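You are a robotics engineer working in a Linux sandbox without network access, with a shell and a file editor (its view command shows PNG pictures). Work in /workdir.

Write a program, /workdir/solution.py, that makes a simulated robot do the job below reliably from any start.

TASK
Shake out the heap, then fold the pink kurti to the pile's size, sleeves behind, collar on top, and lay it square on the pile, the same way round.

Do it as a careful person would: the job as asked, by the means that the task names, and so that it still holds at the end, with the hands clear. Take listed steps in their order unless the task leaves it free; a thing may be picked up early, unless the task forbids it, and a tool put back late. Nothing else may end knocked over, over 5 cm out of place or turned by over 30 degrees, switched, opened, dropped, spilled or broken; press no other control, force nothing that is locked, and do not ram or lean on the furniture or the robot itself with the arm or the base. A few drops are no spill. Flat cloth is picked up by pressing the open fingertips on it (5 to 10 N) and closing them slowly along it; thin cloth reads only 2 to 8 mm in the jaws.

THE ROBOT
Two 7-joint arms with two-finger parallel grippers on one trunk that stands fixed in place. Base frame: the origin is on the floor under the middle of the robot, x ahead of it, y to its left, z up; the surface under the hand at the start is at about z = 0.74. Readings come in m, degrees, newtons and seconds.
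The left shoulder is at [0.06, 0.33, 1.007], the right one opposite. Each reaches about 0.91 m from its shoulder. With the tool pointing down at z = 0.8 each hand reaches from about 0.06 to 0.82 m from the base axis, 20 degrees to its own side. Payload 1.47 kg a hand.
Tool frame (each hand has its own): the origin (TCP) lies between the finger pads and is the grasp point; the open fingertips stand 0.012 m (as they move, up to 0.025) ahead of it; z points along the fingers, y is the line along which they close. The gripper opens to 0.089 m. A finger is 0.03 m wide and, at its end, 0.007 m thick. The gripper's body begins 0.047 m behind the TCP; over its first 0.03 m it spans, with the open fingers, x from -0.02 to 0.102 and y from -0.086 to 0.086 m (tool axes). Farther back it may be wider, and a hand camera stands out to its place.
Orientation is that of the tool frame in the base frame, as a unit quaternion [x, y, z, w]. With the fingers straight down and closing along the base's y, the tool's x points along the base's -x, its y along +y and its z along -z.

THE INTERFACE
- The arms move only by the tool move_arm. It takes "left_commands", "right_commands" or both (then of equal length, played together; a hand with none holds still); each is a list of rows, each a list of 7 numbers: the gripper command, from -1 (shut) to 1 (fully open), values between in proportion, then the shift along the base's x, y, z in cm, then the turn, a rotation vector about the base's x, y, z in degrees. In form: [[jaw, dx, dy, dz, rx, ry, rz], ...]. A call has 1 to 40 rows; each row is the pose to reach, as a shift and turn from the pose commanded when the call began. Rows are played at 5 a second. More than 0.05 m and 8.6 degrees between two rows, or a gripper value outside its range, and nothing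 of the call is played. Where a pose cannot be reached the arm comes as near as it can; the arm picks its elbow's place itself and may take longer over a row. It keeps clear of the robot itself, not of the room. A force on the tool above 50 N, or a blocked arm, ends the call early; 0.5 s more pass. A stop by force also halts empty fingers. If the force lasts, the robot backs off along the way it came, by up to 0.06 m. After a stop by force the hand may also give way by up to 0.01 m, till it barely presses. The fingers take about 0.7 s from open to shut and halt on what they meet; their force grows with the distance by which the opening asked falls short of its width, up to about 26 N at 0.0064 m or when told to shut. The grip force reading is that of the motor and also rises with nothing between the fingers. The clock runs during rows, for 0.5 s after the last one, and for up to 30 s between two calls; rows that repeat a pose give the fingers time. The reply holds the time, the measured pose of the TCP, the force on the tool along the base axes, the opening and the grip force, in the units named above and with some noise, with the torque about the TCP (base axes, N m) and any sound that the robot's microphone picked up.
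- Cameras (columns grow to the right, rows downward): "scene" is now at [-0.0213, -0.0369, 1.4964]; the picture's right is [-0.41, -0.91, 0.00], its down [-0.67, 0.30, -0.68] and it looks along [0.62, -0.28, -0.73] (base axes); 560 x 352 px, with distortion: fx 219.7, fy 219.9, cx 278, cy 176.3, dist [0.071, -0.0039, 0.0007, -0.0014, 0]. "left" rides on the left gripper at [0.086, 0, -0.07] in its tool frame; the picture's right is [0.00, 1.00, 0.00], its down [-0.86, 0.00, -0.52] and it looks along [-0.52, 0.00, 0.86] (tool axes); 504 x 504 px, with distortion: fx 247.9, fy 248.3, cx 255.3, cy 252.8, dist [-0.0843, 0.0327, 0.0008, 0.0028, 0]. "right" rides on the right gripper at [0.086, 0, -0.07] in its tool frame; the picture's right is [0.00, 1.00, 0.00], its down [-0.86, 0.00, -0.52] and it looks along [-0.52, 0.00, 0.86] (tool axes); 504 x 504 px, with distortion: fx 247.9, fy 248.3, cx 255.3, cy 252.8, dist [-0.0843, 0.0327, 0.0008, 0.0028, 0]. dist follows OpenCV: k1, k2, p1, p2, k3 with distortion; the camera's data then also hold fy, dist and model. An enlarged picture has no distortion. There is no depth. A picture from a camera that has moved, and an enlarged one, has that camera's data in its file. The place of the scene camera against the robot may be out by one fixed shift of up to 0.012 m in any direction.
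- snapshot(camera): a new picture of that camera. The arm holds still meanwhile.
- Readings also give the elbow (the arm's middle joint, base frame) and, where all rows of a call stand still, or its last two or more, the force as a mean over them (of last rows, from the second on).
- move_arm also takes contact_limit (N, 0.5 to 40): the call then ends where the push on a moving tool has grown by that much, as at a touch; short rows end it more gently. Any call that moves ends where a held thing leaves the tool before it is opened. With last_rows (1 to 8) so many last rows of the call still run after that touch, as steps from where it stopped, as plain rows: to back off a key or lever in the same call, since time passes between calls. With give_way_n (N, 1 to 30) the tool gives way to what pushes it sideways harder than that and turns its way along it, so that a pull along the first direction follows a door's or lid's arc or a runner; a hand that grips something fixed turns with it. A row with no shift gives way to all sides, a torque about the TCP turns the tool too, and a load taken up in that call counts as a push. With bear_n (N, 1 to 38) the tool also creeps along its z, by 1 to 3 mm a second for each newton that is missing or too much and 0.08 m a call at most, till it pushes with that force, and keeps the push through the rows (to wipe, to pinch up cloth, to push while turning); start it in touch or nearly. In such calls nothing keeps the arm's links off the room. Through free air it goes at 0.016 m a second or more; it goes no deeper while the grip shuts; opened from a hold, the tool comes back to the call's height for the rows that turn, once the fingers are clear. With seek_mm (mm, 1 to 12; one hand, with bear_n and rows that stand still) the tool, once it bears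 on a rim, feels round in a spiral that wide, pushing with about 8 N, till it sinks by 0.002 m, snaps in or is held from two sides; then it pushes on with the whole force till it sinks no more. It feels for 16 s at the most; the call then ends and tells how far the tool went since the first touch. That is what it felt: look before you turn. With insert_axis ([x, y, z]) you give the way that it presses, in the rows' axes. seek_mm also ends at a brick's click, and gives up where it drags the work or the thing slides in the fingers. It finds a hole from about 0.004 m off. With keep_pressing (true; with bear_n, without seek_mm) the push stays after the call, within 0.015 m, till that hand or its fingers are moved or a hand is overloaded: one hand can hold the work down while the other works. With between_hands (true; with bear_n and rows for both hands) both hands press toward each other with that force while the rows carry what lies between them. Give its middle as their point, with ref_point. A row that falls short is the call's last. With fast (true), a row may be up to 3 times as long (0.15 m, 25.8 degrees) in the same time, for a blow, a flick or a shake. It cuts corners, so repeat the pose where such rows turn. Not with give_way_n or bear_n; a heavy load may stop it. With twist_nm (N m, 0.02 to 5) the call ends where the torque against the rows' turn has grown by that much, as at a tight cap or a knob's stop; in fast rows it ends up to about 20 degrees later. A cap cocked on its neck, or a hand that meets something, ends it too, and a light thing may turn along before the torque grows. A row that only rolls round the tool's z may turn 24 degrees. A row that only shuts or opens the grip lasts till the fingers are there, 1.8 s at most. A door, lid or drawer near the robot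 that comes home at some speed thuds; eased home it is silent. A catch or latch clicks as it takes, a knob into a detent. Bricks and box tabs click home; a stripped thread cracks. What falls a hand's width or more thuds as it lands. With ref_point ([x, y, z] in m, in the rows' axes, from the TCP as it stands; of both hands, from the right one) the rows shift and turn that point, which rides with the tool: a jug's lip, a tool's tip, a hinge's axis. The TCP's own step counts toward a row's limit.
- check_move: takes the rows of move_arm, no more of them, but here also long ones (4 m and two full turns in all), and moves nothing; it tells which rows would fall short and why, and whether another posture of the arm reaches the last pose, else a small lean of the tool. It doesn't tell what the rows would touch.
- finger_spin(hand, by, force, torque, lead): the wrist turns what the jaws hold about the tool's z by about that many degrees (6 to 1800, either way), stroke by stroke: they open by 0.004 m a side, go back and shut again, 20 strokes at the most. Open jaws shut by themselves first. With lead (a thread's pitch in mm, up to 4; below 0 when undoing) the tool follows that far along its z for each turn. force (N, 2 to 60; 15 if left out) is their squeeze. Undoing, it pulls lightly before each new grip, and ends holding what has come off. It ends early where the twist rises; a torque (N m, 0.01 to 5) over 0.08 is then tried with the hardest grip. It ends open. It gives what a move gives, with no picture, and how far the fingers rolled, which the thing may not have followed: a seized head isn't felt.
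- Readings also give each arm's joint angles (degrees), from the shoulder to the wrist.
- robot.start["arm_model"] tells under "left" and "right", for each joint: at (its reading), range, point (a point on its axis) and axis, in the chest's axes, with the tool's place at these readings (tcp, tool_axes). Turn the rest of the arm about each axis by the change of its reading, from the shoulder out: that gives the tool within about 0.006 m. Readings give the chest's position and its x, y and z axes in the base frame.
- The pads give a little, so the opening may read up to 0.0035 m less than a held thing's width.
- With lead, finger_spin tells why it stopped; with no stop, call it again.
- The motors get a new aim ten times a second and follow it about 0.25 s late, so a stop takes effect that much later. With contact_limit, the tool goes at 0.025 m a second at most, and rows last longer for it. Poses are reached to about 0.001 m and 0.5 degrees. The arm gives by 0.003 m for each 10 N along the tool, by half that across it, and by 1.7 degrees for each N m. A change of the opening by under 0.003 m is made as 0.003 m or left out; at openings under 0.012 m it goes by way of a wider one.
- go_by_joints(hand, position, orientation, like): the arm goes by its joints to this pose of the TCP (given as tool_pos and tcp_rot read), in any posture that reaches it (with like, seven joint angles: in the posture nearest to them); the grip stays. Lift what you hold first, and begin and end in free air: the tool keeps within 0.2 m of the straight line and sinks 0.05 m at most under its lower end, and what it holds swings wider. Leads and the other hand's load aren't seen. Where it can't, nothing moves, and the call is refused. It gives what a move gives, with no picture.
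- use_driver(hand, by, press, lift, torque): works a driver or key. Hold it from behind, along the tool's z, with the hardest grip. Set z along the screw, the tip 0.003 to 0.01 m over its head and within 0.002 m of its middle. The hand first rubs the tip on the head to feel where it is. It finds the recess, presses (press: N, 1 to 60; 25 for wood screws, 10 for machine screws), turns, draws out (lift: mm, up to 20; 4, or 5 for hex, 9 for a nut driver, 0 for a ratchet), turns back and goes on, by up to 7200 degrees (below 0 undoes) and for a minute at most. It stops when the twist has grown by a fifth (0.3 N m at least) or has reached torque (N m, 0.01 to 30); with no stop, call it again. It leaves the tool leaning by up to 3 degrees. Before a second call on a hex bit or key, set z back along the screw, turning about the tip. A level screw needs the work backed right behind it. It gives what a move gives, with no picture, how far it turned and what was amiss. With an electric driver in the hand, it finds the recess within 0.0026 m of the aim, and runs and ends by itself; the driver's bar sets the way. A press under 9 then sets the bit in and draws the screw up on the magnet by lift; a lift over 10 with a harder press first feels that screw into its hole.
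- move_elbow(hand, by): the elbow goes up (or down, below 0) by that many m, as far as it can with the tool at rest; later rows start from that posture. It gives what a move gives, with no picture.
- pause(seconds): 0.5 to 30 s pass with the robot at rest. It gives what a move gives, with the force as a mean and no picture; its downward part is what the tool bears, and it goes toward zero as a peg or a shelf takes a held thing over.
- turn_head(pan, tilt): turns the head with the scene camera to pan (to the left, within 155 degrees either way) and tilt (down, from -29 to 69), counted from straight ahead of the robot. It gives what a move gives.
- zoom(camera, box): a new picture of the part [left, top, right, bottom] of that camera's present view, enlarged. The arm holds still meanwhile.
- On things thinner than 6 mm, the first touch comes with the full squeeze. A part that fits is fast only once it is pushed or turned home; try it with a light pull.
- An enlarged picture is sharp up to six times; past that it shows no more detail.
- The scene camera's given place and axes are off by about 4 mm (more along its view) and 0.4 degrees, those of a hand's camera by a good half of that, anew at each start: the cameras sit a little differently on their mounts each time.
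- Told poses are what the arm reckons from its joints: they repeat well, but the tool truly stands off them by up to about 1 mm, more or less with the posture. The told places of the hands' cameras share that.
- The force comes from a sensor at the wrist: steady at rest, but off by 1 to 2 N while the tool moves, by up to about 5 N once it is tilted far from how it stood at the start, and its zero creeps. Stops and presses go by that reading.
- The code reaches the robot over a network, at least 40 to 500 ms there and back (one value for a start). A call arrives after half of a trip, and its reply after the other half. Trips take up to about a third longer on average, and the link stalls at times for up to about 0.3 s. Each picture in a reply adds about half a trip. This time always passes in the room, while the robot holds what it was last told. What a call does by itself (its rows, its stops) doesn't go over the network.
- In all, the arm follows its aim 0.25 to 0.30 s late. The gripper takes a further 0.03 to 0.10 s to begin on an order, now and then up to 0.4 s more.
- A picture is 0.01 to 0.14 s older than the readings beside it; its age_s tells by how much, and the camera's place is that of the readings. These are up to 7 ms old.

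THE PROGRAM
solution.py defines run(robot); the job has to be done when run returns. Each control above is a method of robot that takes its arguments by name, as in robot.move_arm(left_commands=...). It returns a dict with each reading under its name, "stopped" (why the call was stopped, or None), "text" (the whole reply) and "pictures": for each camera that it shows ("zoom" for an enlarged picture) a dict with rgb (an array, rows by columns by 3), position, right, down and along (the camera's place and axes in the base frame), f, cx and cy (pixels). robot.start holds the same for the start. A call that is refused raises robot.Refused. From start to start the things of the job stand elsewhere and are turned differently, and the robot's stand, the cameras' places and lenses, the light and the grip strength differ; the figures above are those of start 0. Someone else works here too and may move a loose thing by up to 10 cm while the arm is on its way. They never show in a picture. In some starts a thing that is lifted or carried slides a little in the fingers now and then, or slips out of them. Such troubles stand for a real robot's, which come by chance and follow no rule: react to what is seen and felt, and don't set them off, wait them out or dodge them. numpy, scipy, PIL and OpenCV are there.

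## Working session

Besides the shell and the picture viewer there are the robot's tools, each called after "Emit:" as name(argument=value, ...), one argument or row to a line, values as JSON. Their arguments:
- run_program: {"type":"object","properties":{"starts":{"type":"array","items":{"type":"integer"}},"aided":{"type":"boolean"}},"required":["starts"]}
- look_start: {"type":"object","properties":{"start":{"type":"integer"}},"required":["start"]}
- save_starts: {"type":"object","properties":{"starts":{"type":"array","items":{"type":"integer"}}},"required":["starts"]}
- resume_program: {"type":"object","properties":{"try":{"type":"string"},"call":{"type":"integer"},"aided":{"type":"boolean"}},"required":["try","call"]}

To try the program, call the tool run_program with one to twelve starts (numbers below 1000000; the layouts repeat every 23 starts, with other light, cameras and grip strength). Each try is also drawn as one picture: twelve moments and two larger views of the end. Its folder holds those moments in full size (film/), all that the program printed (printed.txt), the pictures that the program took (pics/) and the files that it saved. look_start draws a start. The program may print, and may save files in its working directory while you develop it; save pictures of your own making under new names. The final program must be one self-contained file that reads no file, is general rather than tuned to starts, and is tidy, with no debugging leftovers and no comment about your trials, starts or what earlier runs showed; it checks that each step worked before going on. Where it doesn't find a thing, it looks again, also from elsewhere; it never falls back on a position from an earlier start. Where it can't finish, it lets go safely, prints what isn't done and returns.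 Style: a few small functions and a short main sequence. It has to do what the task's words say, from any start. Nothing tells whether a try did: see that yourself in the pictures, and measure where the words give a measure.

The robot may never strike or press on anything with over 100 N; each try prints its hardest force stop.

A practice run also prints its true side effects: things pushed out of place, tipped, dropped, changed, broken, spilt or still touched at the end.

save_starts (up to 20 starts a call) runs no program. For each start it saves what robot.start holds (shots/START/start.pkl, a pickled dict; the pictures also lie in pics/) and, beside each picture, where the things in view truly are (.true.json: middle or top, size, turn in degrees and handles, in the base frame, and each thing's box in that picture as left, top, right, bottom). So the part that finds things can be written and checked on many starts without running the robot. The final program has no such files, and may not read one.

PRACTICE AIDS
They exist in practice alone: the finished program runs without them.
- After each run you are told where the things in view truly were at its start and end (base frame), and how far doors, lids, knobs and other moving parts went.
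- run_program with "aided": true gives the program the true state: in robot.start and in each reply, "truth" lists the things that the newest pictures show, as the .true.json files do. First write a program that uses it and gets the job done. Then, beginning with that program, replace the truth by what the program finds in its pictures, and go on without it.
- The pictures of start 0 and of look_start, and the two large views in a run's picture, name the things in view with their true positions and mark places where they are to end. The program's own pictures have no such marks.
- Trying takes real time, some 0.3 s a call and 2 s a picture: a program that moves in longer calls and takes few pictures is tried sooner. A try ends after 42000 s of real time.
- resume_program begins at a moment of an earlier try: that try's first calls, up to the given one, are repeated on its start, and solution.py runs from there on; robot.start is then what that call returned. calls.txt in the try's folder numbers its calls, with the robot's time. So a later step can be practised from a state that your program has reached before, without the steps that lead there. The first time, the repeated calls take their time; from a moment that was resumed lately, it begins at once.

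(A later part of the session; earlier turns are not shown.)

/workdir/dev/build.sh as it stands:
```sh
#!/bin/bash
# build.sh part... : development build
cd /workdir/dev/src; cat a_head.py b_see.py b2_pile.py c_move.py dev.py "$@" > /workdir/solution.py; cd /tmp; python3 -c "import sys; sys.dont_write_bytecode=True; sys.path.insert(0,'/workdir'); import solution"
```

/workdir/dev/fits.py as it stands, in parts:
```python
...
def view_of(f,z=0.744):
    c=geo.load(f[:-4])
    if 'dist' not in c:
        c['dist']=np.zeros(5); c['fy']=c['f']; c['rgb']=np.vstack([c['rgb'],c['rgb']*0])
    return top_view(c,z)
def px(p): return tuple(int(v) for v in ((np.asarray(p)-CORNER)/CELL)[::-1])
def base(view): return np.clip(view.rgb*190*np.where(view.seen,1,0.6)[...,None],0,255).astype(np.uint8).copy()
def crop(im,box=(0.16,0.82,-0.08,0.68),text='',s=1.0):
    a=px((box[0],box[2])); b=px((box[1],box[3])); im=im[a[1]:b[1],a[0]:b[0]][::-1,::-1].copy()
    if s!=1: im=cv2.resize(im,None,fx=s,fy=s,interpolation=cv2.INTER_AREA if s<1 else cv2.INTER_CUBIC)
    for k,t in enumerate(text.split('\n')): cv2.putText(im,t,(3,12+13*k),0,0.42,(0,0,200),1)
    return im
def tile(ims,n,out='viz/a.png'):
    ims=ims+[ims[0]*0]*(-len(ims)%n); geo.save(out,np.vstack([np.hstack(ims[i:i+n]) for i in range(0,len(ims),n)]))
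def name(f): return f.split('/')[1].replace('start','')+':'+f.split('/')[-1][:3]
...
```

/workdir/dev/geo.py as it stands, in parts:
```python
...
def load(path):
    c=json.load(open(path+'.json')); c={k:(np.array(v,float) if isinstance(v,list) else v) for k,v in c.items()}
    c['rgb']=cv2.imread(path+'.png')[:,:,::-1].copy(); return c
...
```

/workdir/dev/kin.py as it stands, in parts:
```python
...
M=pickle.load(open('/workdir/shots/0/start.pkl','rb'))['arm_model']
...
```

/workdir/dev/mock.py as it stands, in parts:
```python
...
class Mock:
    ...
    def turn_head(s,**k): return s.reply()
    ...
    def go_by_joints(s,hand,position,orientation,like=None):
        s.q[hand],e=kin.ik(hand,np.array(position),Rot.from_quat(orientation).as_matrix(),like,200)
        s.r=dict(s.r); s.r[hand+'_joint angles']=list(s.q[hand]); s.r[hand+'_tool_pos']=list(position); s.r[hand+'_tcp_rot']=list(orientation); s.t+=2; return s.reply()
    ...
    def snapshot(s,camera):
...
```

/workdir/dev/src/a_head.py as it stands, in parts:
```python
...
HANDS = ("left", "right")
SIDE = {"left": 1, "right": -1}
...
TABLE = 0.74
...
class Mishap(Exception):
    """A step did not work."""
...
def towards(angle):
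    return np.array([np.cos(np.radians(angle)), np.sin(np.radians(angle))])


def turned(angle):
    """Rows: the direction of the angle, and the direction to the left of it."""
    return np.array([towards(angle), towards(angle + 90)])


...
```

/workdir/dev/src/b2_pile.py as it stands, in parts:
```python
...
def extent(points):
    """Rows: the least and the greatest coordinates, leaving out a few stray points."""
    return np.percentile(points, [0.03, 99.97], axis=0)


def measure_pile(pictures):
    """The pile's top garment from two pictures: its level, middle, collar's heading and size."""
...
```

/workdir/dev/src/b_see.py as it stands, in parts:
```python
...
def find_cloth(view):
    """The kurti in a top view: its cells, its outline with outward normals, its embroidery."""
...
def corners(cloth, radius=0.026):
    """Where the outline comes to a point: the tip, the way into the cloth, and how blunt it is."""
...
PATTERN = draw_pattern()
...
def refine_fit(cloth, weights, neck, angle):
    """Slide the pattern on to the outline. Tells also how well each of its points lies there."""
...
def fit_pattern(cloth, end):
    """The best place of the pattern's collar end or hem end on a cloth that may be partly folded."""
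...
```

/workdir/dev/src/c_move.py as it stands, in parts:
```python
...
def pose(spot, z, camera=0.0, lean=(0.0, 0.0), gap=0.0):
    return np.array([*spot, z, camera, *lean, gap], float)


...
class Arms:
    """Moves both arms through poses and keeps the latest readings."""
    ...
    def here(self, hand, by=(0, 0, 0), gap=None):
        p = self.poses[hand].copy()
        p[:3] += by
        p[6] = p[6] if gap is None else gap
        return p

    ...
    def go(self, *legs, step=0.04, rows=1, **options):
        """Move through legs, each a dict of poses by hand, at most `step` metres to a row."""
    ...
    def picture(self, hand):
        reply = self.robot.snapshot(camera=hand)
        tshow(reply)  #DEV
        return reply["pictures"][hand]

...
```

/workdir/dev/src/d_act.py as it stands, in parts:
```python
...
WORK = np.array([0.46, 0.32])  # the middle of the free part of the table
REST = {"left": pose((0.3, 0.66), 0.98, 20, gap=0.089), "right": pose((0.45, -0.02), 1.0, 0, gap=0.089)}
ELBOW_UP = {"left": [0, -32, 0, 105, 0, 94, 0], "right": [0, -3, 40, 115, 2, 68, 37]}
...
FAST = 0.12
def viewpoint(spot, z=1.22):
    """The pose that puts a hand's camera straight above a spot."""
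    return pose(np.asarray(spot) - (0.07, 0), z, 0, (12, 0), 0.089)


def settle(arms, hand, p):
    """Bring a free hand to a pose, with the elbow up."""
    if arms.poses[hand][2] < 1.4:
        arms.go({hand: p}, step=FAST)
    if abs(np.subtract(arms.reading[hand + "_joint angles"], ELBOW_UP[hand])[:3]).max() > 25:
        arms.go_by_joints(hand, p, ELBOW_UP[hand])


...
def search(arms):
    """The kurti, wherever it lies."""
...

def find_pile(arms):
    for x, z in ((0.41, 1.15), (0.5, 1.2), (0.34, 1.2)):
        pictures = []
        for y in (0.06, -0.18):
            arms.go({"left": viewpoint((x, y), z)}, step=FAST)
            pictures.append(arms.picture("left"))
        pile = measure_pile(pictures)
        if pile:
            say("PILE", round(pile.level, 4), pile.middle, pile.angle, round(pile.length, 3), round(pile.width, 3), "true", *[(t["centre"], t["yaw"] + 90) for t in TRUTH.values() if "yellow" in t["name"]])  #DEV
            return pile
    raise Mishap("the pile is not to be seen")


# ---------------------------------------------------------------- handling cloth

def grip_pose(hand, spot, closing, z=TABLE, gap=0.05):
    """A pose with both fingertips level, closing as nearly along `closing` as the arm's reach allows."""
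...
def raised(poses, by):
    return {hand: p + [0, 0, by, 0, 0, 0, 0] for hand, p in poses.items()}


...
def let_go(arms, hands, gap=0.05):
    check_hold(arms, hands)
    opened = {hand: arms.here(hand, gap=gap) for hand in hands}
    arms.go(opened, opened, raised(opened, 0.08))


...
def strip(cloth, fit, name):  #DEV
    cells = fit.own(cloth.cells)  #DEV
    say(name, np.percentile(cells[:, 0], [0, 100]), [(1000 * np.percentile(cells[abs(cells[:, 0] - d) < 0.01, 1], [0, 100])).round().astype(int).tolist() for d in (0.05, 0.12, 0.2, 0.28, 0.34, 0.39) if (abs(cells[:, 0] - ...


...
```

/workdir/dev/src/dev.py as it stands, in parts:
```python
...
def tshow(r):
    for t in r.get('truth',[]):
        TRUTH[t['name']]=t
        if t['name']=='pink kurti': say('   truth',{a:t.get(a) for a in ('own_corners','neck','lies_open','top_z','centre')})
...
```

```bash
cd /workdir; grep -n "def across" -A8 dev/src/old/*.py | cut -c1-240; grep -n "def finish" -A40 dev/src/old/e14.py | cut -c1-240; ls runs/014_start2; grep -n "finish" -A2 runs/014_start2/log.txt | cut -c1-230 | tail -40; cat dev/mock.py | cut -c1-200
```

```text
dev/src/old/d_act.py:214:def across(middle, line, z, hands, gap=0.0, lean=0):
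dev/src/old/d_act.py-215-    """Poses for two hands side by side, or for the left hand alone."""
dev/src/old/d_act.py-216-    camera, width, apart = {90: (90, 0.13, 2), 0: (0, 0.14, 9), 45: (45, 0.135, 6)}[X["cams"]]
dev/src/old/d_act.py-217-    if hands == 1:
dev/src/old/d_act.py-218-        return {"left": pose(middle, z, line - 90 - camera, lean * towards(line - 90), gap)}
dev/src/old/d_act.py-219-    return {hand: pose(middle + SIDE[hand] * width / 2 * towards(line), z, line - 90 + camera * SIDE[hand],
dev/src/old/d_act.py-220-                       lean * towards(line - 90) - SIDE[hand] * apart * towards(line), gap) for hand in HANDS}
dev/src/old/d_act.py-221-
dev/src/old/d_act.py-222-
calls.txt
film
film.png
log.txt
pics
printed.txt
solution.py
203:[fold_over<finish] t=190.2 real=3328 rows=18  stop=None
204-    l [  0.306   0.327   0.762 -92.082   0.      0.      0.   ] err [-2  0 -6] F [-0.4, 0.2, 0.4] w 0.0044 6.8 q [3, -20, -3, 174, -2, 27, -91] el [0.01 0.33 1.3 ]
205-HOLD {'left': (0.0044, 6.8)}
206:[let_go<fold_over<finish] t=192.3 real=3358 rows=5  stop=None
207-    l [  0.306   0.327   0.842 -92.082   0.      0.      0.03 ] err [-3  0 -6] F [-0.4, 0.2, 0.1] w 0.0296 0.0 q [3, -40, -3, 169, -2, 51, -90] el [-0.09  0.34  1.27]
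208:[part_hands<finish] t=193.7 real=3369 rows=2  stop=None
209-    l [  0.346   0.447   0.922 -92.082   0.      0.      0.03 ] err [-3  0 -6] F [-0.1, 1.0, 0.2] w 0.0296 0.1 q [-5, -32, -16, 150, -9, 62, -107] el [-0.05  0.33  1.28]
210:[survey<finish] t=195.6 real=3370 rows=5  stop=None
211-    l [ 0.39   0.32   1.22   0.    12.     0.     0.089] err [-2  0 -6] F [-0.3, 0.7, 0.1] w 0.0888 0.0 q [-23, -33, 14, 106, 10, 95, -8] el [-0.04  0.27  1.28]
212-    r [ 0.45  -0.02   1.     0.     0.     0.     0.089] err [0 0 0] F [0.1, 0.4, 0.0] w 0.0888 0.0 q [4, 5, 35, 105, -3, 71, 40] el [ 0.12 -0.3   1.3 ]
--
215:[come_together<finish] t=198.3 real=3373 rows=5  stop=None
216-    l [ 0.452  0.452  0.909 87.918 -0.073 -1.999  0.05 ] err [-2  0 -6] F [-0.7, -0.1, -0.2] w 0.0496 0.0 q [-47, -10, 28, 133, 7, 56, 64] el [0.08 0.31 1.3 ]
217-    r [  0.447   0.183   0.909 -92.082   0.073   1.999   0.05 ] err [ 0  1 -1] F [0.0, 0.1, -0.2] w 0.0496 0.1 q [37, 37, 23, 74, -14, 70, 152] el [ 0.22 -0.18  1.21]
218:[pinch<finish] t=200.4 real=3375 rows=2  stop=None
219-    l [ 0.452  0.382  0.819 87.918 -0.073 -1.999  0.05 ] err [-2  0 -5] F [-0.3, 0.6, 0.0] w 0.0496 0.1 q [-42, -2, 34, 143, 5, 39, 76] el [0.1  0.33 1.3 ]
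220-    r [  0.447   0.253   0.819 -92.082   1.18    3.664   0.05 ] err [0 1 1] F [0.1, 0.2, 0.1] w 0.0496 0.0 q [45, 53, 20, 62, -17, 64, 156] el [ 0.24 -0.13  1.14]
221:[pinch<finish] t=202.5 real=3400 rows=2  stop=None
222-    l [ 0.452  0.382  0.753 87.918 -0.073 -1.999  0.05 ] err [-2  0 -4] F [-0.7, 1.0, 4.8] w 0.05 0.6 q [-41, 10, 31, 145, -8, 27, 84] el [0.15 0.37 1.29]
223-    r [  0.447   0.253   0.753 -92.082   1.18    3.664   0.05 ] err [0 1 0] F [0.0, 0.4, 1.3] w 0.05 0.1 q [44, 58, 21, 64, -20, 58, 157] el [ 0.25 -0.13  1.12]
224:[pinch<finish] t=206.2 real=3486 rows=6 bear stop=None
225-    l [ 0.452  0.382  0.753 87.918 -0.073 -1.999  0.   ] err [-2 -1 -4] F [-1.6, 0.2, 6.7] w 0.0092 28.1 q [-41, 10, 31, 145, -7, 27, 84] el [0.15 0.37 1.29]
226-    r [  0.447   0.253   0.753 -92.082   1.18    3.664   0.   ] err [ 1  2 -4] F [-0.6, -0.1, 6.9] w 0.0078 26.8 q [44, 58, 20, 64, -20, 57, 157] el [ 0.24 -0.12  1.12]
--
229:[finish] t=211.5 real=3589 rows=21  stop=None
230-    l [ 0.534 -0.025  1.042 91.     0.035 -2.     0.   ] err [-1  0 -3] F [0.0, 0.4, 0.3] w 0.0092 27.3 q [-105, -35, 119, 70, 32, 90, 111] el [0.15 0.16 1.23]
231-    r [  0.537  -0.155   1.042 -89.     -0.035   2.      0.   ] err [-1 -1 -5] F [-0.1, 0.4, -0.5] w 0.0078 27.3 q [11, 5, 8, 96, 1, 79, 108] el [ 0.13 -0.31  1.29]
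232:[finish] t=216.3 real=3689 rows=17  stop=None
233-    l [ 0.299 -0.029  0.796 91.     0.035 -2.     0.   ] err [ 1  0 -1] F [1.9, 1.0, 5.9] w 0.0096 28.0 q [-52, -19, 108, 136, 31, 39, 125] el [0.03 0.21 1.28]
234-    r [  0.302  -0.159   0.796 -89.     -0.035   2.      0.   ] err [ 2  0 -2] F [2.8, -0.5, 7.3] w 0.0081 27.8 q [20, -19, 16, 164, 12, 34, 114] el [ 0.01 -0.33  1.3 ]
--
236:[let_go<finish] t=218.3 real=3723 rows=5  stop=None
237-    l [ 0.299 -0.029  0.876 91.     0.035 -2.     0.05 ] err [-1  1 -3] F [0.1, 0.6, 0.3] w 0.0496 0.0 q [-24, -17, 78, 133, 23, 51, 130] el [0.01 0.25 1.29]
238-    r [  0.302  -0.159   0.876 -89.     -0.035   2.      0.05 ] err [-1 -1 -6] F [0.0, -0.1, -0.3] w 0.0503 0.0 q [20, -32, 15, 158, 12, 52, 114] el [-0.05 -0.35  1.28]
239:[part_hands<finish] t=219.6 real=3729 rows=2  stop=None
240-    l [ 0.339  0.091  0.956 91.     0.035 -2.     0.05 ] err [ 0  0 -2] F [0.2, 0.7, 0.1] w 0.0496 0.1 q [-12, -31, 44, 136, 25, 68, 110] el [-0.05  0.27  1.28]
241-    r [  0.382  -0.159   0.956 -89.     -0.035   2.      0.05 ] err [ 0 -1 -6] F [0.1, 0.2, -0.4] w 0.0503 0.1 q [14, -22, 11, 137, 7, 64, 111] el [-0.   -0.34  1.3 ]
242:[finish] t=222.3 real=3731 rows=5  stop=None
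243-    l [ 0.331 -0.032  1.05   0.    12.     0.     0.089] err [-1  0 -2] F [0.1, 0.3, 0.4] w 0.0888 0.0 q [4, -17, 48, 116, 4, 69, 51] el [0.  0.3 1.3]
244-    r [ 0.6   -0.24   1.     0.    11.837  1.973  0.089] err [-2  1 -5] F [0.4, 0.6, 0.3] w 0.0888 0.0 q [10, 4, -1, 110, 0, 54, 10] el [ 0.13 -0.32  1.3 ]
import sys,os,pickle,json,numpy as np,cv2,importlib.util
from scipy.spatial.transform import Rotation as Rot
sys.path.insert(0,'/workdir/dev'); import geo,kin
class Refused(Exception): pass
class Mock:
    Refused=Refused
    def __init__(s,S,start=0,shapes=None):
        s.S=S; s.start=pickle.load(open(f'/workdir/shots/{start}/start.pkl','rb')); s.r=dict(s.start); s.t=0; s.shapes=shapes; s.n=0
        s.truth=s.start['truth']=json.load(open(f'/workdir/shots/{start}/pics/000_scene.true.json'))['things']
        s.q={h:np.array(s.r[h+'_joint angles']) for h in S.HANDS}
    def reply(s): s.r=dict(s.r,t=round(s.t,1),text='',stopped=None,pictures={}); return s.r
    def turn_head(s,**k): return s.reply()
    def pause(s,seconds): s.t+=seconds; return s.reply()
    def move_elbow(s,**k): return s.reply()
    def go_by_joints(s,hand,position,orientation,like=None):
        s.q[hand],e=kin.ik(hand,np.array(position),Rot.from_quat(orientation).as_matrix(),like,200)
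        s.r=dict(s.r); s.r[hand+'_joint angles']=list(s.q[hand]); s.r[hand+'_tool_pos']=list(position); s.r[hand+'_tcp_rot']=list(orientation); s.t+=2; return s.reply()
    def move_arm(s,fast=False,**k):
        json.dumps(k); s.r=dict(s.r); m=3 if fast else 1
        assert not(fast and 'bear_n' in k)
        for h in s.S.HANDS:
            if h+'_commands' not in k: continue
            rows=np.array(k[h+'_commands'])
            if k.get('contact_limit',9)<5: rows=rows[:1]
            pass; assert len(rows)<=40 and abs(rows[:,0]).max()<=1
            p0=np.array(s.r[h+'_tool_pos']); R0=Rot.from_quat(s.r[h+'_tcp_rot']); p,R=p0,R0
            for row in rows:
                p1=p0+row[1:4]/100; R1=Rot.from_rotvec(row[4:],degrees=True)*R0
                d=np.linalg.norm(p1-p); a=np.degrees((R1*R.inv()).magnitude())
                if d>0.05*m or a>8.6*m: print('ROW LIMIT',h,round(d,3),round(a,1),fast,sys._getframe(3).f_code.co_name)
                p,R=p1,R1
                s.q[h],e=kin.ik(h,p,R.as_matrix(),s.q[h],20)
                if h=='right':
                    pts=kin.fk(h,s.q[h],True)[2]
                    if min(pts[3][1],pts[5][1])<-0.35: print('WALL',p.round(2),pts[3].round(2),pts[5].round(2),s.q[h].round(),sys._getframe(3).f_code.co_name)
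                if e>0.004: print('REACH',h,p.round(2),round(e,3),s.q[h].round(),sys._getframe(3).f_code.co_name)
            s.r[h+'_tool_pos']=list(p); s.r[h+'_tcp_rot']=list(R.as_quat()); s.r[h+'_opening']=max(0.004,(rows[-1,0]+1)/2*0.089); s.r[h+'_grip_force']=20.; s.r[h+'_joint angles']=list(s.q[h])
        s.t+=0.2*len(rows)+0.8
        return s.reply()
    def snapshot(s,camera):
        if camera=='scene': return {}
        R=Rot.from_quat(s.r[camera+'_tcp_rot']); c=dict(s.start['pictures'][camera]); S=s.S
        c['position']=s.r[camera+'_tool_pos']+R.apply([0.086,0,-0.07]); c['right'],c['down'],c['along']=R.apply([[0,1,0],[-0.856,0,-0.517],[-0.517,0,0.856]])
        im=np.full((504,504,3),190,np.uint8)
        def poly(pts,col,z=0.744):
            pts=np.array(pts); pts=np.vstack([np.linspace(a,b,12) for a,b in zip(pts,np.roll(pts,-1,0))])
            uv=geo.project(c,np.c_[pts,np.full(len(pts),z)]); uv=uv[uv[:,0]>-5000]
            if len(uv)>2: cv2.fillPoly(im,[uv.astype(np.int32)],col)
        k,y=s.truth[0],s.truth[1]
        T=S.turned(y['yaw']+90); box=np.array([(-.115,-.095),(.1,-.095),(.115,-.05),(.115,.05),(.1,.095),(-.115,.095)])
        poly(y['centre'][:2]+box@T,(200,150,30),0.782); poly(y['centre'][:2]+np.array([(.06,-.04),(.11,-.05),(.11,.05),(.06,.04)])@T,(150,110,20),0.782)
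        s.n+=1; s.t+=0.3
        for sh in s.shapes(s,camera,sys._getframe(2)): poly(sh,(170,50,85))
        if getattr(s,'up',0): s.up=0; poly([(0.6,0.29),(0.6,0.31),(0.55,0.31),(0.55,0.29)],(210,160,90))
        return dict(pictures={camera:dict(c,rgb=im)},truth=s.truth)
def shapes(s,camera,frame):
    names=[]
    while frame: names.append(frame.f_code.co_name); frame=frame.f_back
    k=s.truth[0]; y=s.truth[1]; c=np.array(k['centre'][:2]); H=s.S.HALF; T=s.S.turned; W=np.vstack([H,H[-2:0:-1]*(1,-1)])
    rect=lambda L:np.array([(0,-.095),(L,-.095),(L,.095),(0,.095)])
    if 'find_pile' in names: return []
    if 'search' in names: return [[np.array(k['own_corners'][2][:2])-(0.015,0),c+(0,-0.08),c+(0.08,0),c+(0,0.08)]]
    if 'lay_by_corners' in names: return [[(0.42,0.45),(0.5,0.3),(0.42,0.05),(0.36,0.3)]]
    if 'check_stack' in names: return [(rect(0.229)-(0.115,0))@T(y['yaw']+90)+y['centre'][:2]]
    if 'fold_hem' in names: return [rect(0.225)@T(-6)+(0.24,0.33)]
    if 'fold_sides' in names:
        s.folds=getattr(s,'folds',0)+1
        if s.folds%4==0: return [rect(0.43)@T(-6)+(0.24,0.33)]
    else:
        s.surveys=getattr(s,'surveys',0)+1
        if s.surveys==1: return [[(0.33,0.61),(0.28,0.11),(0.45,0.17),(0.61,0.44)]]
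        if s.surveys==2: return [np.maximum(W,(0.13,-1))@T(-6)+(0.18,0.37)]
    return [W@T(-6)+(0.24,0.33)]
if __name__=='__main__':
    os.makedirs('/tmp/mock',exist_ok=True); os.chdir('/tmp/mock'); sys.dont_write_bytecode=True
    for v in map(int,sys.argv[1:]):
        sp=importlib.util.spec_from_file_location('sol','/workdir/solution.py'); S=importlib.util.module_from_spec(sp); sp.loader.exec_module(S)
        S.variant=lambda tag:v
        m=Mock(S,v%23,shapes); S.run(m); print('variant',v,'t',round(m.t)); os.system("grep -A12 -E 'CRASH' log.txt; grep -E 'MISHAP|FIT|FLAT|PILE|NOTE s' log.txt")
```

```bash
cd /workdir; python3 - <<'E'
import sys,json; sys.path.insert(0,'dev')
import kin,numpy as np
print(kin.M['right']['range'],kin.M['left']['range'])
for i in range(23):
    t=json.load(open(f'shots/{i}/pics/000_scene.true.json'))['things'][1]; a=t['yaw']+90; c=np.array(t['centre'][:2]); d=np.array([np.cos(np.radians(a)),np.sin(np.radians(a))])
    print(i,c,a,'right grip',(c-0.09*d+0.062*np.array([d[1],-d[0]])).round(2),end=' | ' if i%2==0 else '\n')
E
grep -h -i "leant\|knock\|!!" runs/01[3-6]_*/log.txt | sed 's/[0-9.]\+/N/g' | sort | uniq -c | sort -rn | head -20
```

```text
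[[-175.0, 175.0], [-116.0, 118.0], [-175.0, 175.0], [-3.0, 181.0], [-175.0, 175.0], [-95.0, 178.0], [-175.0, 175.0]] [[-175.0, 175.0], [-116.0, 118.0], [-175.0, 175.0], [-3.0, 181.0], [-175.0, 175.0], [-95.0, 178.0], [-175.0, 175.0]]
0 [ 0.389 -0.077] 9.0 right grip [ 0.31 -0.15] | 1 [ 0.378 -0.136] 10.0 right grip [ 0.3  -0.21]
2 [ 0.401 -0.092] 1.0 right grip [ 0.31 -0.16] | 3 [ 0.398 -0.107] -3.0 right grip [ 0.3  -0.16]
4 [ 0.4   -0.147] 31.0 right grip [ 0.35 -0.25] | 5 [ 0.443 -0.08 ] 26.0 right grip [ 0.39 -0.18]
6 [ 0.463 -0.099] -1.0 right grip [ 0.37 -0.16] | 7 [ 0.425 -0.099] 29.0 right grip [ 0.38 -0.2 ]
8 [ 0.449 -0.1  ] 28.0 right grip [ 0.4 -0.2] | 9 [ 0.389 -0.096] -1.0 right grip [ 0.3  -0.16]
10 [ 0.433 -0.093] -19.0 right grip [ 0.33 -0.12] | 11 [ 0.399 -0.14 ] -10.0 right grip [ 0.3  -0.19]
12 [ 0.417 -0.139] 13.0 right grip [ 0.34 -0.22] | 13 [ 0.444 -0.09 ] 8.0 right grip [ 0.36 -0.16]
14 [ 0.434 -0.116] -13.0 right grip [ 0.33 -0.16] | 15 [ 0.438 -0.096] 10.0 right grip [ 0.36 -0.17]
16 [ 0.409 -0.062] -24.0 right grip [ 0.3  -0.08] | 17 [ 0.39  -0.119] -18.0 right grip [ 0.29 -0.15]
18 [ 0.446 -0.096] -10.0 right grip [ 0.35 -0.14] | 19 [ 0.36  -0.107] -1.0 right grip [ 0.27 -0.17]
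20 [ 0.344 -0.082] -5.0 right grip [ 0.25 -0.14] | 21 [ 0.433 -0.093] -14.0 right grip [ 0.33 -0.13]
22 [ 0.396 -0.14 ] -13.0 right grip [ 0.29 -0.18] |      47    !! stopped in row N (left hand): the force on the tool changed by as much as was asked; the commanded pose now lies on the row's line, as far along as the tool got
     27    !! stopped in row N (right hand): the force on the tool changed by as much as was asked; the commanded pose now lies on the row's line, as far along as the tool got
      5    !! stopped in row N (left hand): the force on the tool changed by as much as was asked (hand on the other arm); the commanded pose now lies on the row's line, as far along as the tool got
      4    !! stopped in row N (right hand): the force on the tool changed by as much as was asked (hand on the other arm); the commanded pose now lies on the row's line, as far along as the tool got
      2    !! stopped in row N (left hand): the held thing left the tool; the commanded pose is now the measured one
      2    !! left hand out of reach, approached as far as the arm can: row N (row N: the arm would meet the other arm; short by N m and N degrees)
      1    !! stopped in row N (right hand): the held thing left the tool; the commanded pose is now the measured one
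```

```bash
cd /workdir; python3 - <<'E'
import sys,glob,re; sys.path.insert(0,'dev')
from fits import *
def say(*a): pass
exec(open('dev/src/b2_pile.py').read())
ims=[]
for s,n in ((1,51),(2,53),(3,52),(4,51),(16,51),(17,53),(0,49),(12,50)):
    f=f'runs/016_start{s}/pics/{n:03d}_left.png'; v=view_of(f); c=find_cloth(v); im=base(v)
    im=np.clip(im.astype(float)*1.5,0,255).astype(np.uint8)
    r=fit_pattern(c,'collar' if s not in(0,12) else 'hem'); fit=refine_fit(c,np.where(PATTERN.names=='sleeve',0.1,1.0),r.neck,r.angle)
    for p in fit.place(PATTERN.points): cv2.circle(im,px(p),0,(0,0,255),-1)
    for k in corners(c): cv2.circle(im,px(k.tip),2,(0,160,0),1)
    ims.append(crop(im,(0.2,0.5,0.05,0.61),text=name(f),s=2.2))
tile(ims,2)
E
```

```text
(no output)
```

View /workdir/viz/a.png

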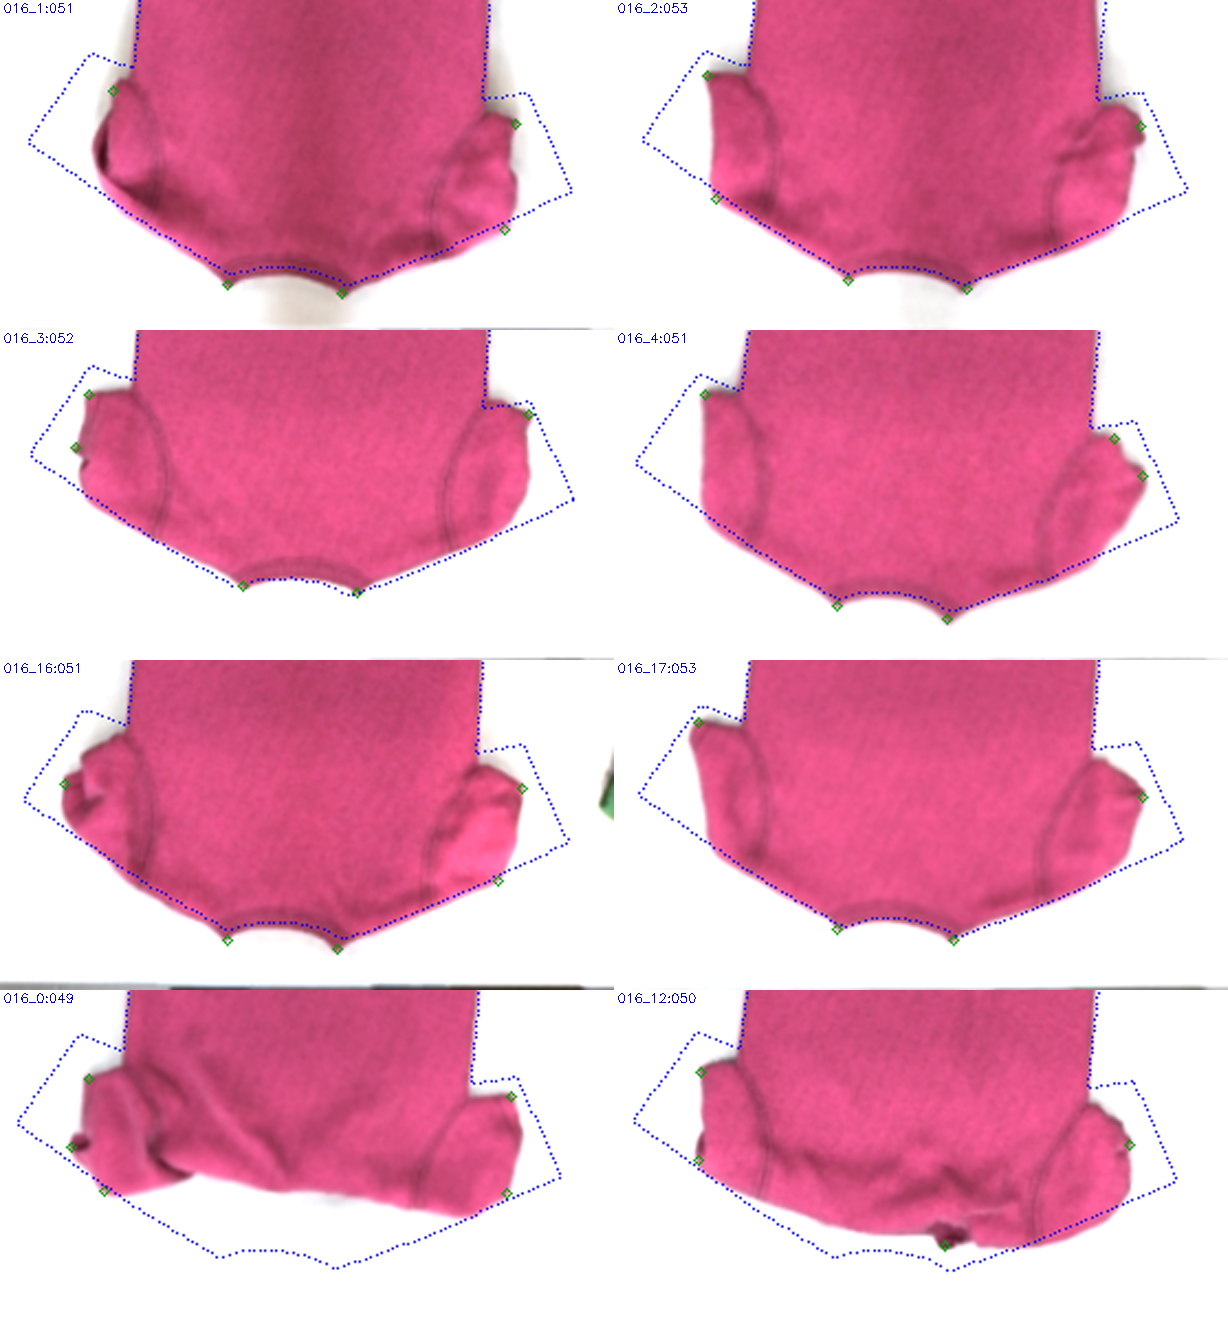

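```bash
cd /workdir; cp dev/src/d_act.py dev/src/old/d_act16.py; python3 - <<'E'
import re
p='dev/src/d_act.py'; s=open(p).read()
def sub(name,new):
    global s
    m=re.search(r'^def '+name+r'\(.*?(?=^\S|\Z)',s[s.index('def '+name+'('):].replace('def '+name+'(','def '+name+'(',1),re.S|re.M)
    i=s.index('def '+name+'('); j=re.search(r'\n\n\n',s[i:]); j=i+j.end() if j else len(s)
    s=s[:i]+(new.strip('\n')+'\n\n\n' if new else '')+s[j:]
sub('find_pile','''
def find_pile(arms):
    """The pile, as the right hand's camera sees it from two places."""
    settle(arms, "left", viewpoint(WORK + (0, 0.1)))
    for x, z in ((0.43, 1.15), (0.5, 1.2), (0.37, 1.2)):
        pictures = []
        for y in (-0.17, 0.05):
            arms.go({"right": viewpoint((x, y), z)}, step=FAST)
            pictures.append(arms.picture("right"))
        pile = measure_pile(pictures)
        if pile:
            say("PILE", round(pile.level, 4), pile.middle, pile.angle, round(pile.length, 3), round(pile.width, 3), "true", *[(t["centre"], t["yaw"] + 90) for t in TRUTH.values() if "yellow" in t["name"]])  #DEV
            settle(arms, "right", REST["right"])
            return pile
    raise Mishap("the pile is not to be seen")
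''')
sub('stack','''
def side_by_side(middle, angle, z, gap=0.0, apart=0.12, tilt=0):
    """Poses of two hands close together, closing along `angle`, their cameras outward."""
    left = towards(angle + 90)
    return {hand: pose(middle + SIDE[hand] * apart / 2 * left, z, angle + 90 * SIDE[hand],
                       -(3 * SIDE[hand] + tilt) * left, gap) for hand in HANDS}


def part_hands(arms):
    arms.go({"left": arms.here("left", (0.04, 0.14, 0.1)), "right": arms.here("right", (0.1, 0.02, 0.08))}, step=FAST)


def stack(arms, cloth, fit, pile):
    """Lift the packet by its fold, and lay it on the pile collar first, which turns it face up."""
    cells = fit.own(cloth.cells)
    top, bottom = np.percentile(cells[:, 0], [0.3, 98])
    middle = extent(cells[cells[:, 0] > bottom - 0.06])[:, 1].mean()
    half = (bottom - top) / 2
    on_table = lambda down, up, *more: side_by_side(fit.place((down, middle)), fit.angle, TABLE + up, *more)
    on_pile = lambda along, up: side_by_side(pile.middle + along * towards(pile.angle), pile.angle, pile.level + up, tilt=X["tilt"])
    arms.go(on_table(bottom, 0.2, 0.05, 0.3), step=FAST)
    pinch(arms, on_table(bottom - X["bite"][0], 0.005, X["bite"][1]))
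    arms.go(on_table(bottom - 0.03, 0.08), on_table(top + 0.06, 0.24), on_table(top + 0.12, 0.32),
            on_pile(half + 0.02, 0.28), step=0.045)
    check_hold(arms, HANDS)
    arms.robot.snapshot(camera="scene")  #DEV
    arms.go(*[on_pile(half + 0.02, 0.28)] * 3, on_pile(half + 0.02, 0.21), on_pile(0.09 - half, 0.06),
            on_pile(X["bite"][0] + X["end"] - half, 0.031), step=0.03)
    let_go(arms, HANDS, X["bite"][1])
    part_hands(arms)
''')
open(p,'w').write(s)
E
cat > dev/src/e17.py <<'E'


def run(robot):
    arms=Arms(robot); tshow(robot.start); robot.turn_head(pan=0,tilt=50)
    global check_hold, pinch
    check_hold=lambda *a:None
    def pinch(arms,grips):
        arms.go(raised(grips,0.12),raised(grips,0.08),step=FAST); arms.go(raised(grips,0.02)); arms.go({h:arms.here(h,gap=0) for h in HANDS})
    X.update(bite=(0.014,0.05),end=0.005)
    arms.go({'left':REST['left']},step=FAST); settle(arms,'right',REST['right'])
    pile=find_pile(arms); pile.level+=0.01
    neck=np.array([0.26,0.35]); T=turned(-5)
    fit=SimpleNamespace(angle=-5,place=lambda p:neck+np.asarray(p)@T,own=lambda p:(p-neck)@T.T)
    cloth=SimpleNamespace(cells=fit.place(np.mgrid[0:0.22:0.004,-0.09:0.09:0.004].reshape(2,-1).T))
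    for tilt,like in ((0,None),(10,None),(0,[-20,-3,60,115,2,68,37]),(0,[40,25,-10,110,-10,70,37])):
        X['tilt']=tilt; say('CASE',tilt,like)
        try:
            settle(arms,'left',viewpoint(WORK)); settle(arms,'right',REST['right'])
            arms.go_by_joints('right',REST['right'],like or ELBOW_UP['right'])
            stack(arms,cloth,fit,pile)
        except Mishap as e: say('MISHAP end',e); break
        except Exception: say('CRASH',traceback.format_exc()); break
E
dev/build.sh d_act.py e17.py; python3 dev/mock.py 4 20
```

```text
PILE 0.7822 [ 0.401 -0.146] 31.0 0.232 0.192 true ([0.4, -0.147, 0.771], 31.0)
PILE 0.7818 [ 0.344 -0.081] -5.0 0.232 0.193 true ([0.344, -0.082, 0.771], -5.0)
REACH left [ 0.42 -0.06  0.96] 0.007 [  2.  15.  49. 106. -12.  62. 175.] stack
REACH left [ 0.41 -0.07  0.94] 0.011 [ 11.  14.  41. 109. -10.  58. 175.] stack
REACH left [ 0.39 -0.08  0.92] 0.016 [ 21.  13.  32. 112.  -8.  54. 175.] stack
REACH left [ 0.37 -0.09  0.9 ] 0.019 [ 33.  13.  22. 114.  -6.  51. 175.] stack
REACH left [ 0.36 -0.1   0.88] 0.02 [ 46.  14.  10. 116.  -3.  47. 175.] stack
REACH left [ 0.33 -0.11  0.87] 0.021 [ 59.  15.  -1. 117.   1.  46. 175.] stack
REACH left [ 0.31 -0.13  0.86] 0.018 [ 73.  16. -13. 117.   5.  44. 175.] stack
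REACH left [ 0.29 -0.14  0.85] 0.013 [ 86.  18. -23. 117.  10.  44. 175.] stack
REACH left [ 0.29 -0.14  0.85] 0.004 [ 90.  19. -28. 117.  12.  44. 175.] let_go
REACH left [ 0.29 -0.14  0.9 ] 0.006 [ 99.  15. -38. 114.  12.  52. 175.] let_go
REACH left [ 0.29 -0.14  0.93] 0.007 [104.  14. -44. 112.  12.  56. 175.] let_go
REACH left [ 0.31 -0.07  0.98] 0.026 [104.  -3. -46. 118.  -2.  61. 175.] part_hands
REACH left [0.33 0.   1.03] 0.018 [ 88. -15. -34. 121.  -9.  69. 175.] part_hands
REACH left [ 0.39 -0.08  0.92] 0.005 [  2.   7.  49. 123.  -6.  39. 175.] stack
REACH left [ 0.37 -0.09  0.9 ] 0.018 [ 14.   8.  39. 126.  -6.  35. 175.] stack
REACH left [ 0.35 -0.1   0.88] 0.026 [ 31.   9.  24. 127.  -5.  32. 175.] stack
REACH left [ 0.33 -0.11  0.87] 0.03 [ 49.   9.   9. 128.  -2.  30. 175.] stack
REACH left [ 0.31 -0.12  0.86] 0.029 [ 68.  10.  -7. 128.   2.  28. 175.] stack
REACH left [ 0.29 -0.13  0.85] 0.02 [ 87.  13. -24. 128.   9.  27. 175.] stack
REACH left [ 0.29 -0.14  0.85] 0.006 [ 94.  14. -30. 128.  12.  27. 175.] let_go
REACH left [ 0.29 -0.14  0.87] 0.007 [103.  12. -40. 127.  12.  32. 175.] let_go
REACH left [ 0.29 -0.14  0.9 ] 0.012 [112.   9. -49. 125.  10.  36. 175.] let_go
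REACH left [ 0.29 -0.14  0.93] 0.018 [123.   8. -60. 124.   9.  40. 175.] let_go
REACH left [ 0.31 -0.07  0.98] 0.046 [ 89. -11. -31. 129.  -7.  47. 175.] part_hands
REACH left [0.33 0.   1.03] 0.009 [ 73. -22. -21. 131.  -7.  56. 175.] part_hands
REACH left [ 0.41 -0.07  0.94] 0.01 [ 12.  14.  40. 109. -10.  58. 175.] stack
REACH left [ 0.39 -0.08  0.92] 0.015 [ 21.  13.  32. 112.  -8.  54. 175.] stack
REACH left [ 0.37 -0.09  0.9 ] 0.019 [ 33.  13.  22. 114.  -6.  51. 175.] stack
REACH left [ 0.36 -0.1   0.88] 0.02 [ 46.  14.  10. 116.  -3.  47. 175.] stack
REACH left [ 0.33 -0.11  0.87] 0.021 [ 59.  15.  -1. 117.   1.  46. 175.] stack
REACH left [ 0.31 -0.13  0.86] 0.018 [ 73.  16. -13. 117.   5.  44. 175.] stack
REACH left [ 0.29 -0.14  0.85] 0.013 [ 86.  18. -23. 117.  10.  44. 175.] stack
REACH left [ 0.29 -0.14  0.85] 0.004 [ 90.  19. -28. 117.  12.  44. 175.] let_go
REACH left [ 0.29 -0.14  0.9 ] 0.006 [ 99.  15. -38. 114.  12.  52. 175.] let_go
REACH left [ 0.29 -0.14  0.93] 0.007 [104.  14. -44. 112.  12.  56. 175.] let_go
REACH left [ 0.31 -0.07  0.98] 0.026 [104.  -3. -46. 118.  -2.  61. 175.] part_hands
REACH left [0.33 0.   1.03] 0.018 [ 88. -15. -34. 121.  -9.  69. 175.] part_hands
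REACH left [ 0.41 -0.07  0.94] 0.01 [ 12.  14.  40. 109. -10.  58. 175.] stack
REACH left [ 0.39 -0.08  0.92] 0.015 [ 21.  13.  32. 112.  -8.  54. 175.] stack
REACH left [ 0.37 -0.09  0.9 ] 0.019 [ 33.  13.  22. 114.  -6.  51. 175.] stack
REACH left [ 0.36 -0.1   0.88] 0.02 [ 46.  14.  10. 116.  -3.  47. 175.] stack
REACH left [ 0.33 -0.11  0.87] 0.021 [ 59.  15.  -1. 117.   1.  46. 175.] stack
REACH left [ 0.31 -0.13  0.86] 0.018 [ 73.  16. -13. 117.   5.  44. 175.] stack
REACH left [ 0.29 -0.14  0.85] 0.013 [ 86.  18. -23. 117.  10.  44. 175.] stack
WALL [ 0.4  -0.22  0.87] [ 0.06 -0.36  1.3 ] [ 0.33 -0.26  1.11] [ 38. -13. -22. 148.  -3.  45.  78.] stack
WALL [ 0.38 -0.23  0.86] [ 0.04 -0.37  1.3 ] [ 0.31 -0.27  1.1 ] [ 37. -17. -22. 153.  -5.  44.  79.] stack
WALL [ 0.36 -0.24  0.85] [ 0.02 -0.38  1.3 ] [ 0.29 -0.28  1.09] [ 35. -21. -22. 158.  -7.  42.  79.] stack
REACH left [ 0.29 -0.14  0.85] 0.004 [ 90.  19. -28. 117.  12.  44. 175.] let_go
REACH left [ 0.29 -0.14  0.9 ] 0.006 [ 99.  15. -38. 114.  12.  52. 175.] let_go
REACH left [ 0.29 -0.14  0.93] 0.007 [104.  14. -44. 112.  12.  56. 175.] let_go
WALL [ 0.36 -0.24  0.85] [ 0.03 -0.38  1.3 ] [ 0.29 -0.28  1.09] [ 35. -20. -22. 158.  -7.  42.  79.] let_go
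WALL [ 0.36 -0.24  0.85] [ 0.03 -0.38  1.3 ] [ 0.29 -0.28  1.09] [ 35. -20. -22. 158.  -7.  42.  79.] let_go
WALL [ 0.36 -0.24  0.87] [ 0.01 -0.39  1.29] [ 0.29 -0.28  1.12] [ 35. -24. -21. 156.  -7.  48.  80.] let_go
WALL [ 0.36 -0.24  0.9 ] [-0.01 -0.4   1.29] [ 0.29 -0.28  1.15] [ 35. -28. -20. 153.  -8.  54.  81.] let_go
WALL [ 0.36 -0.24  0.93] [-0.02 -0.4   1.29] [ 0.29 -0.28  1.17] [ 35. -30. -19. 151.  -8.  59.  81.] let_go
REACH left [ 0.31 -0.07  0.98] 0.026 [104.  -3. -46. 118.  -2.  61. 175.] part_hands
REACH left [0.33 0.   1.03] 0.018 [ 88. -15. -34. 121.  -9.  69. 175.] part_hands
WALL [ 0.41 -0.23  0.97] [ 0.02 -0.38  1.3 ] [ 0.34 -0.27  1.21] [ 37. -22. -21. 137.  -5.  64.  79.] part_hands
WALL [ 0.46 -0.22  1.01] [ 0.06 -0.36  1.3 ] [ 0.39 -0.26  1.25] [ 38. -13. -22. 123.  -2.  70.  76.] part_hands
variant 4 t 109
WALL [ 0.25 -0.13  0.85] [-0.06 -0.35  1.28] [ 0.18 -0.18  1.09] [ 22. -33.  26. 166.  23.  44. 122.] stack
WALL [ 0.25 -0.13  0.85] [-0.06 -0.35  1.28] [ 0.18 -0.18  1.09] [ 22. -33.  26. 166.  23.  44. 122.] let_go
WALL [ 0.25 -0.13  0.85] [-0.06 -0.35  1.28] [ 0.18 -0.18  1.09] [ 22. -33.  26. 166.  23.  44. 122.] let_go
WALL [ 0.25 -0.13  0.87] [-0.08 -0.36  1.27] [ 0.18 -0.18  1.12] [ 21. -37.  25. 164.  22.  50. 123.] let_go
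WALL [ 0.25 -0.13  0.9 ] [-0.09 -0.37  1.26] [ 0.18 -0.18  1.14] [ 21. -41.  23. 161.  20.  56. 123.] let_go
WALL [ 0.25 -0.13  0.93] [-0.1  -0.37  1.25] [ 0.18 -0.18  1.17] [ 21. -43.  22. 158.  19.  62. 123.] let_go
WALL [ 0.25 -0.13  0.9 ] [-0.06 -0.35  1.28] [ 0.2  -0.15  1.15] [ 23. -32.  25. 155.  10.  61. 134.] let_go
WALL [ 0.25 -0.13  0.93] [-0.07 -0.36  1.28] [ 0.2  -0.15  1.18] [ 23. -35.  24. 152.  10.  66. 133.] let_go
WALL [ 0.44 -0.15  1.  ] [ 0.07 -0.36  1.3 ] [ 0.38 -0.2   1.25] [ 50. -12. -24. 123.  -3.  67. 122.] stack
WALL [ 0.42 -0.15  0.98] [ 0.06 -0.37  1.3 ] [ 0.36 -0.2   1.23] [ 50. -15. -23. 129.  -4.  63. 124.] stack
WALL [ 0.4  -0.15  0.96] [ 0.05 -0.37  1.3 ] [ 0.34 -0.2   1.21] [ 50. -17. -22. 135.  -5.  60. 126.] stack
WALL [ 0.38 -0.15  0.94] [ 0.04 -0.38  1.3 ] [ 0.32 -0.2   1.18] [ 50. -20. -21. 140.  -5.  56. 128.] stack
WALL [ 0.36 -0.14  0.92] [ 0.04 -0.39  1.3 ] [ 0.3  -0.2   1.16] [ 50. -21. -19. 146.  -6.  53. 130.] stack
WALL [ 0.34 -0.14  0.9 ] [ 0.03 -0.39  1.3 ] [ 0.28 -0.2   1.14] [ 51. -22. -18. 151.  -6.  49. 132.] stack
WALL [ 0.32 -0.14  0.88] [ 0.03 -0.39  1.3 ] [ 0.26 -0.2   1.12] [ 51. -23. -17. 155.  -6.  45. 134.] stack
WALL [ 0.3  -0.14  0.87] [ 0.02 -0.4   1.29] [ 0.24 -0.2   1.11] [ 52. -26. -15. 159.  -6.  44. 137.] stack
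WALL [ 0.28 -0.14  0.86] [ 0.01 -0.41  1.29] [ 0.22 -0.2   1.1 ] [ 52. -28. -13. 163.  -6.  43. 140.] stack
WALL [ 0.25 -0.13  0.85] [ 0.   -0.42  1.29] [ 0.2  -0.2   1.09] [ 54. -31. -11. 167.  -5.  41. 143.] stack
WALL [ 0.25 -0.13  0.85] [ 0.01 -0.42  1.29] [ 0.2  -0.2   1.09] [ 54. -31. -11. 167.  -5.  41. 143.] let_go
WALL [ 0.25 -0.13  0.85] [ 0.01 -0.42  1.29] [ 0.2  -0.2   1.09] [ 54. -31. -11. 167.  -5.  41. 143.] let_go
WALL [ 0.25 -0.13  0.87] [-0.01 -0.44  1.28] [ 0.2  -0.2   1.12] [ 53. -35. -10. 165.  -5.  48. 143.] let_go
WALL [ 0.25 -0.13  0.9 ] [-0.02 -0.45  1.27] [ 0.2  -0.2   1.14] [ 53. -38. -10. 162.  -5.  54. 144.] let_go
WALL [ 0.25 -0.13  0.93] [-0.02 -0.46  1.26] [ 0.2  -0.2   1.17] [ 53. -41.  -9. 159.  -5.  59. 144.] let_go
WALL [ 0.3  -0.12  0.97] [-0.   -0.43  1.28] [ 0.25 -0.19  1.21] [ 53. -33. -12. 147.  -5.  63. 140.] part_hands
WALL [ 0.35 -0.11  1.01] [ 0.03 -0.4   1.29] [ 0.29 -0.18  1.25] [ 53. -25. -15. 134.  -5.  68. 135.] part_hands
variant 20 t 105
```

```bash
cd /workdir; python3 - <<'E'
p='dev/src/d_act.py'; s=open(p).read()
s=s.replace("z, angle + 90 * SIDE[hand],\n","z, min(angle + 90 * SIDE[hand], 100),\n")
open(p,'w').write(s)
p='dev/src/e17.py'; s=open(p).read()
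s=s.replace("((0,None),(10,None),(0,[-20,-3,60,115,2,68,37]),(0,[40,25,-10,110,-10,70,37]))","((10,[-45,-10,80,115,2,68,37]),(0,[-45,-10,80,115,2,68,37]),(10,[-20,-3,60,115,2,68,37]),(0,[-20,-3,60,115,2,68,37]),(0,None))")
open(p,'w').write(s)
E
dev/build.sh d_act.py e17.py; python3 dev/mock.py 4 20 | cut -c1-6 | sort | uniq -c
```

```text
      2 PILE 0
      6 REACH 
      6 WALL [
      2 varian
```

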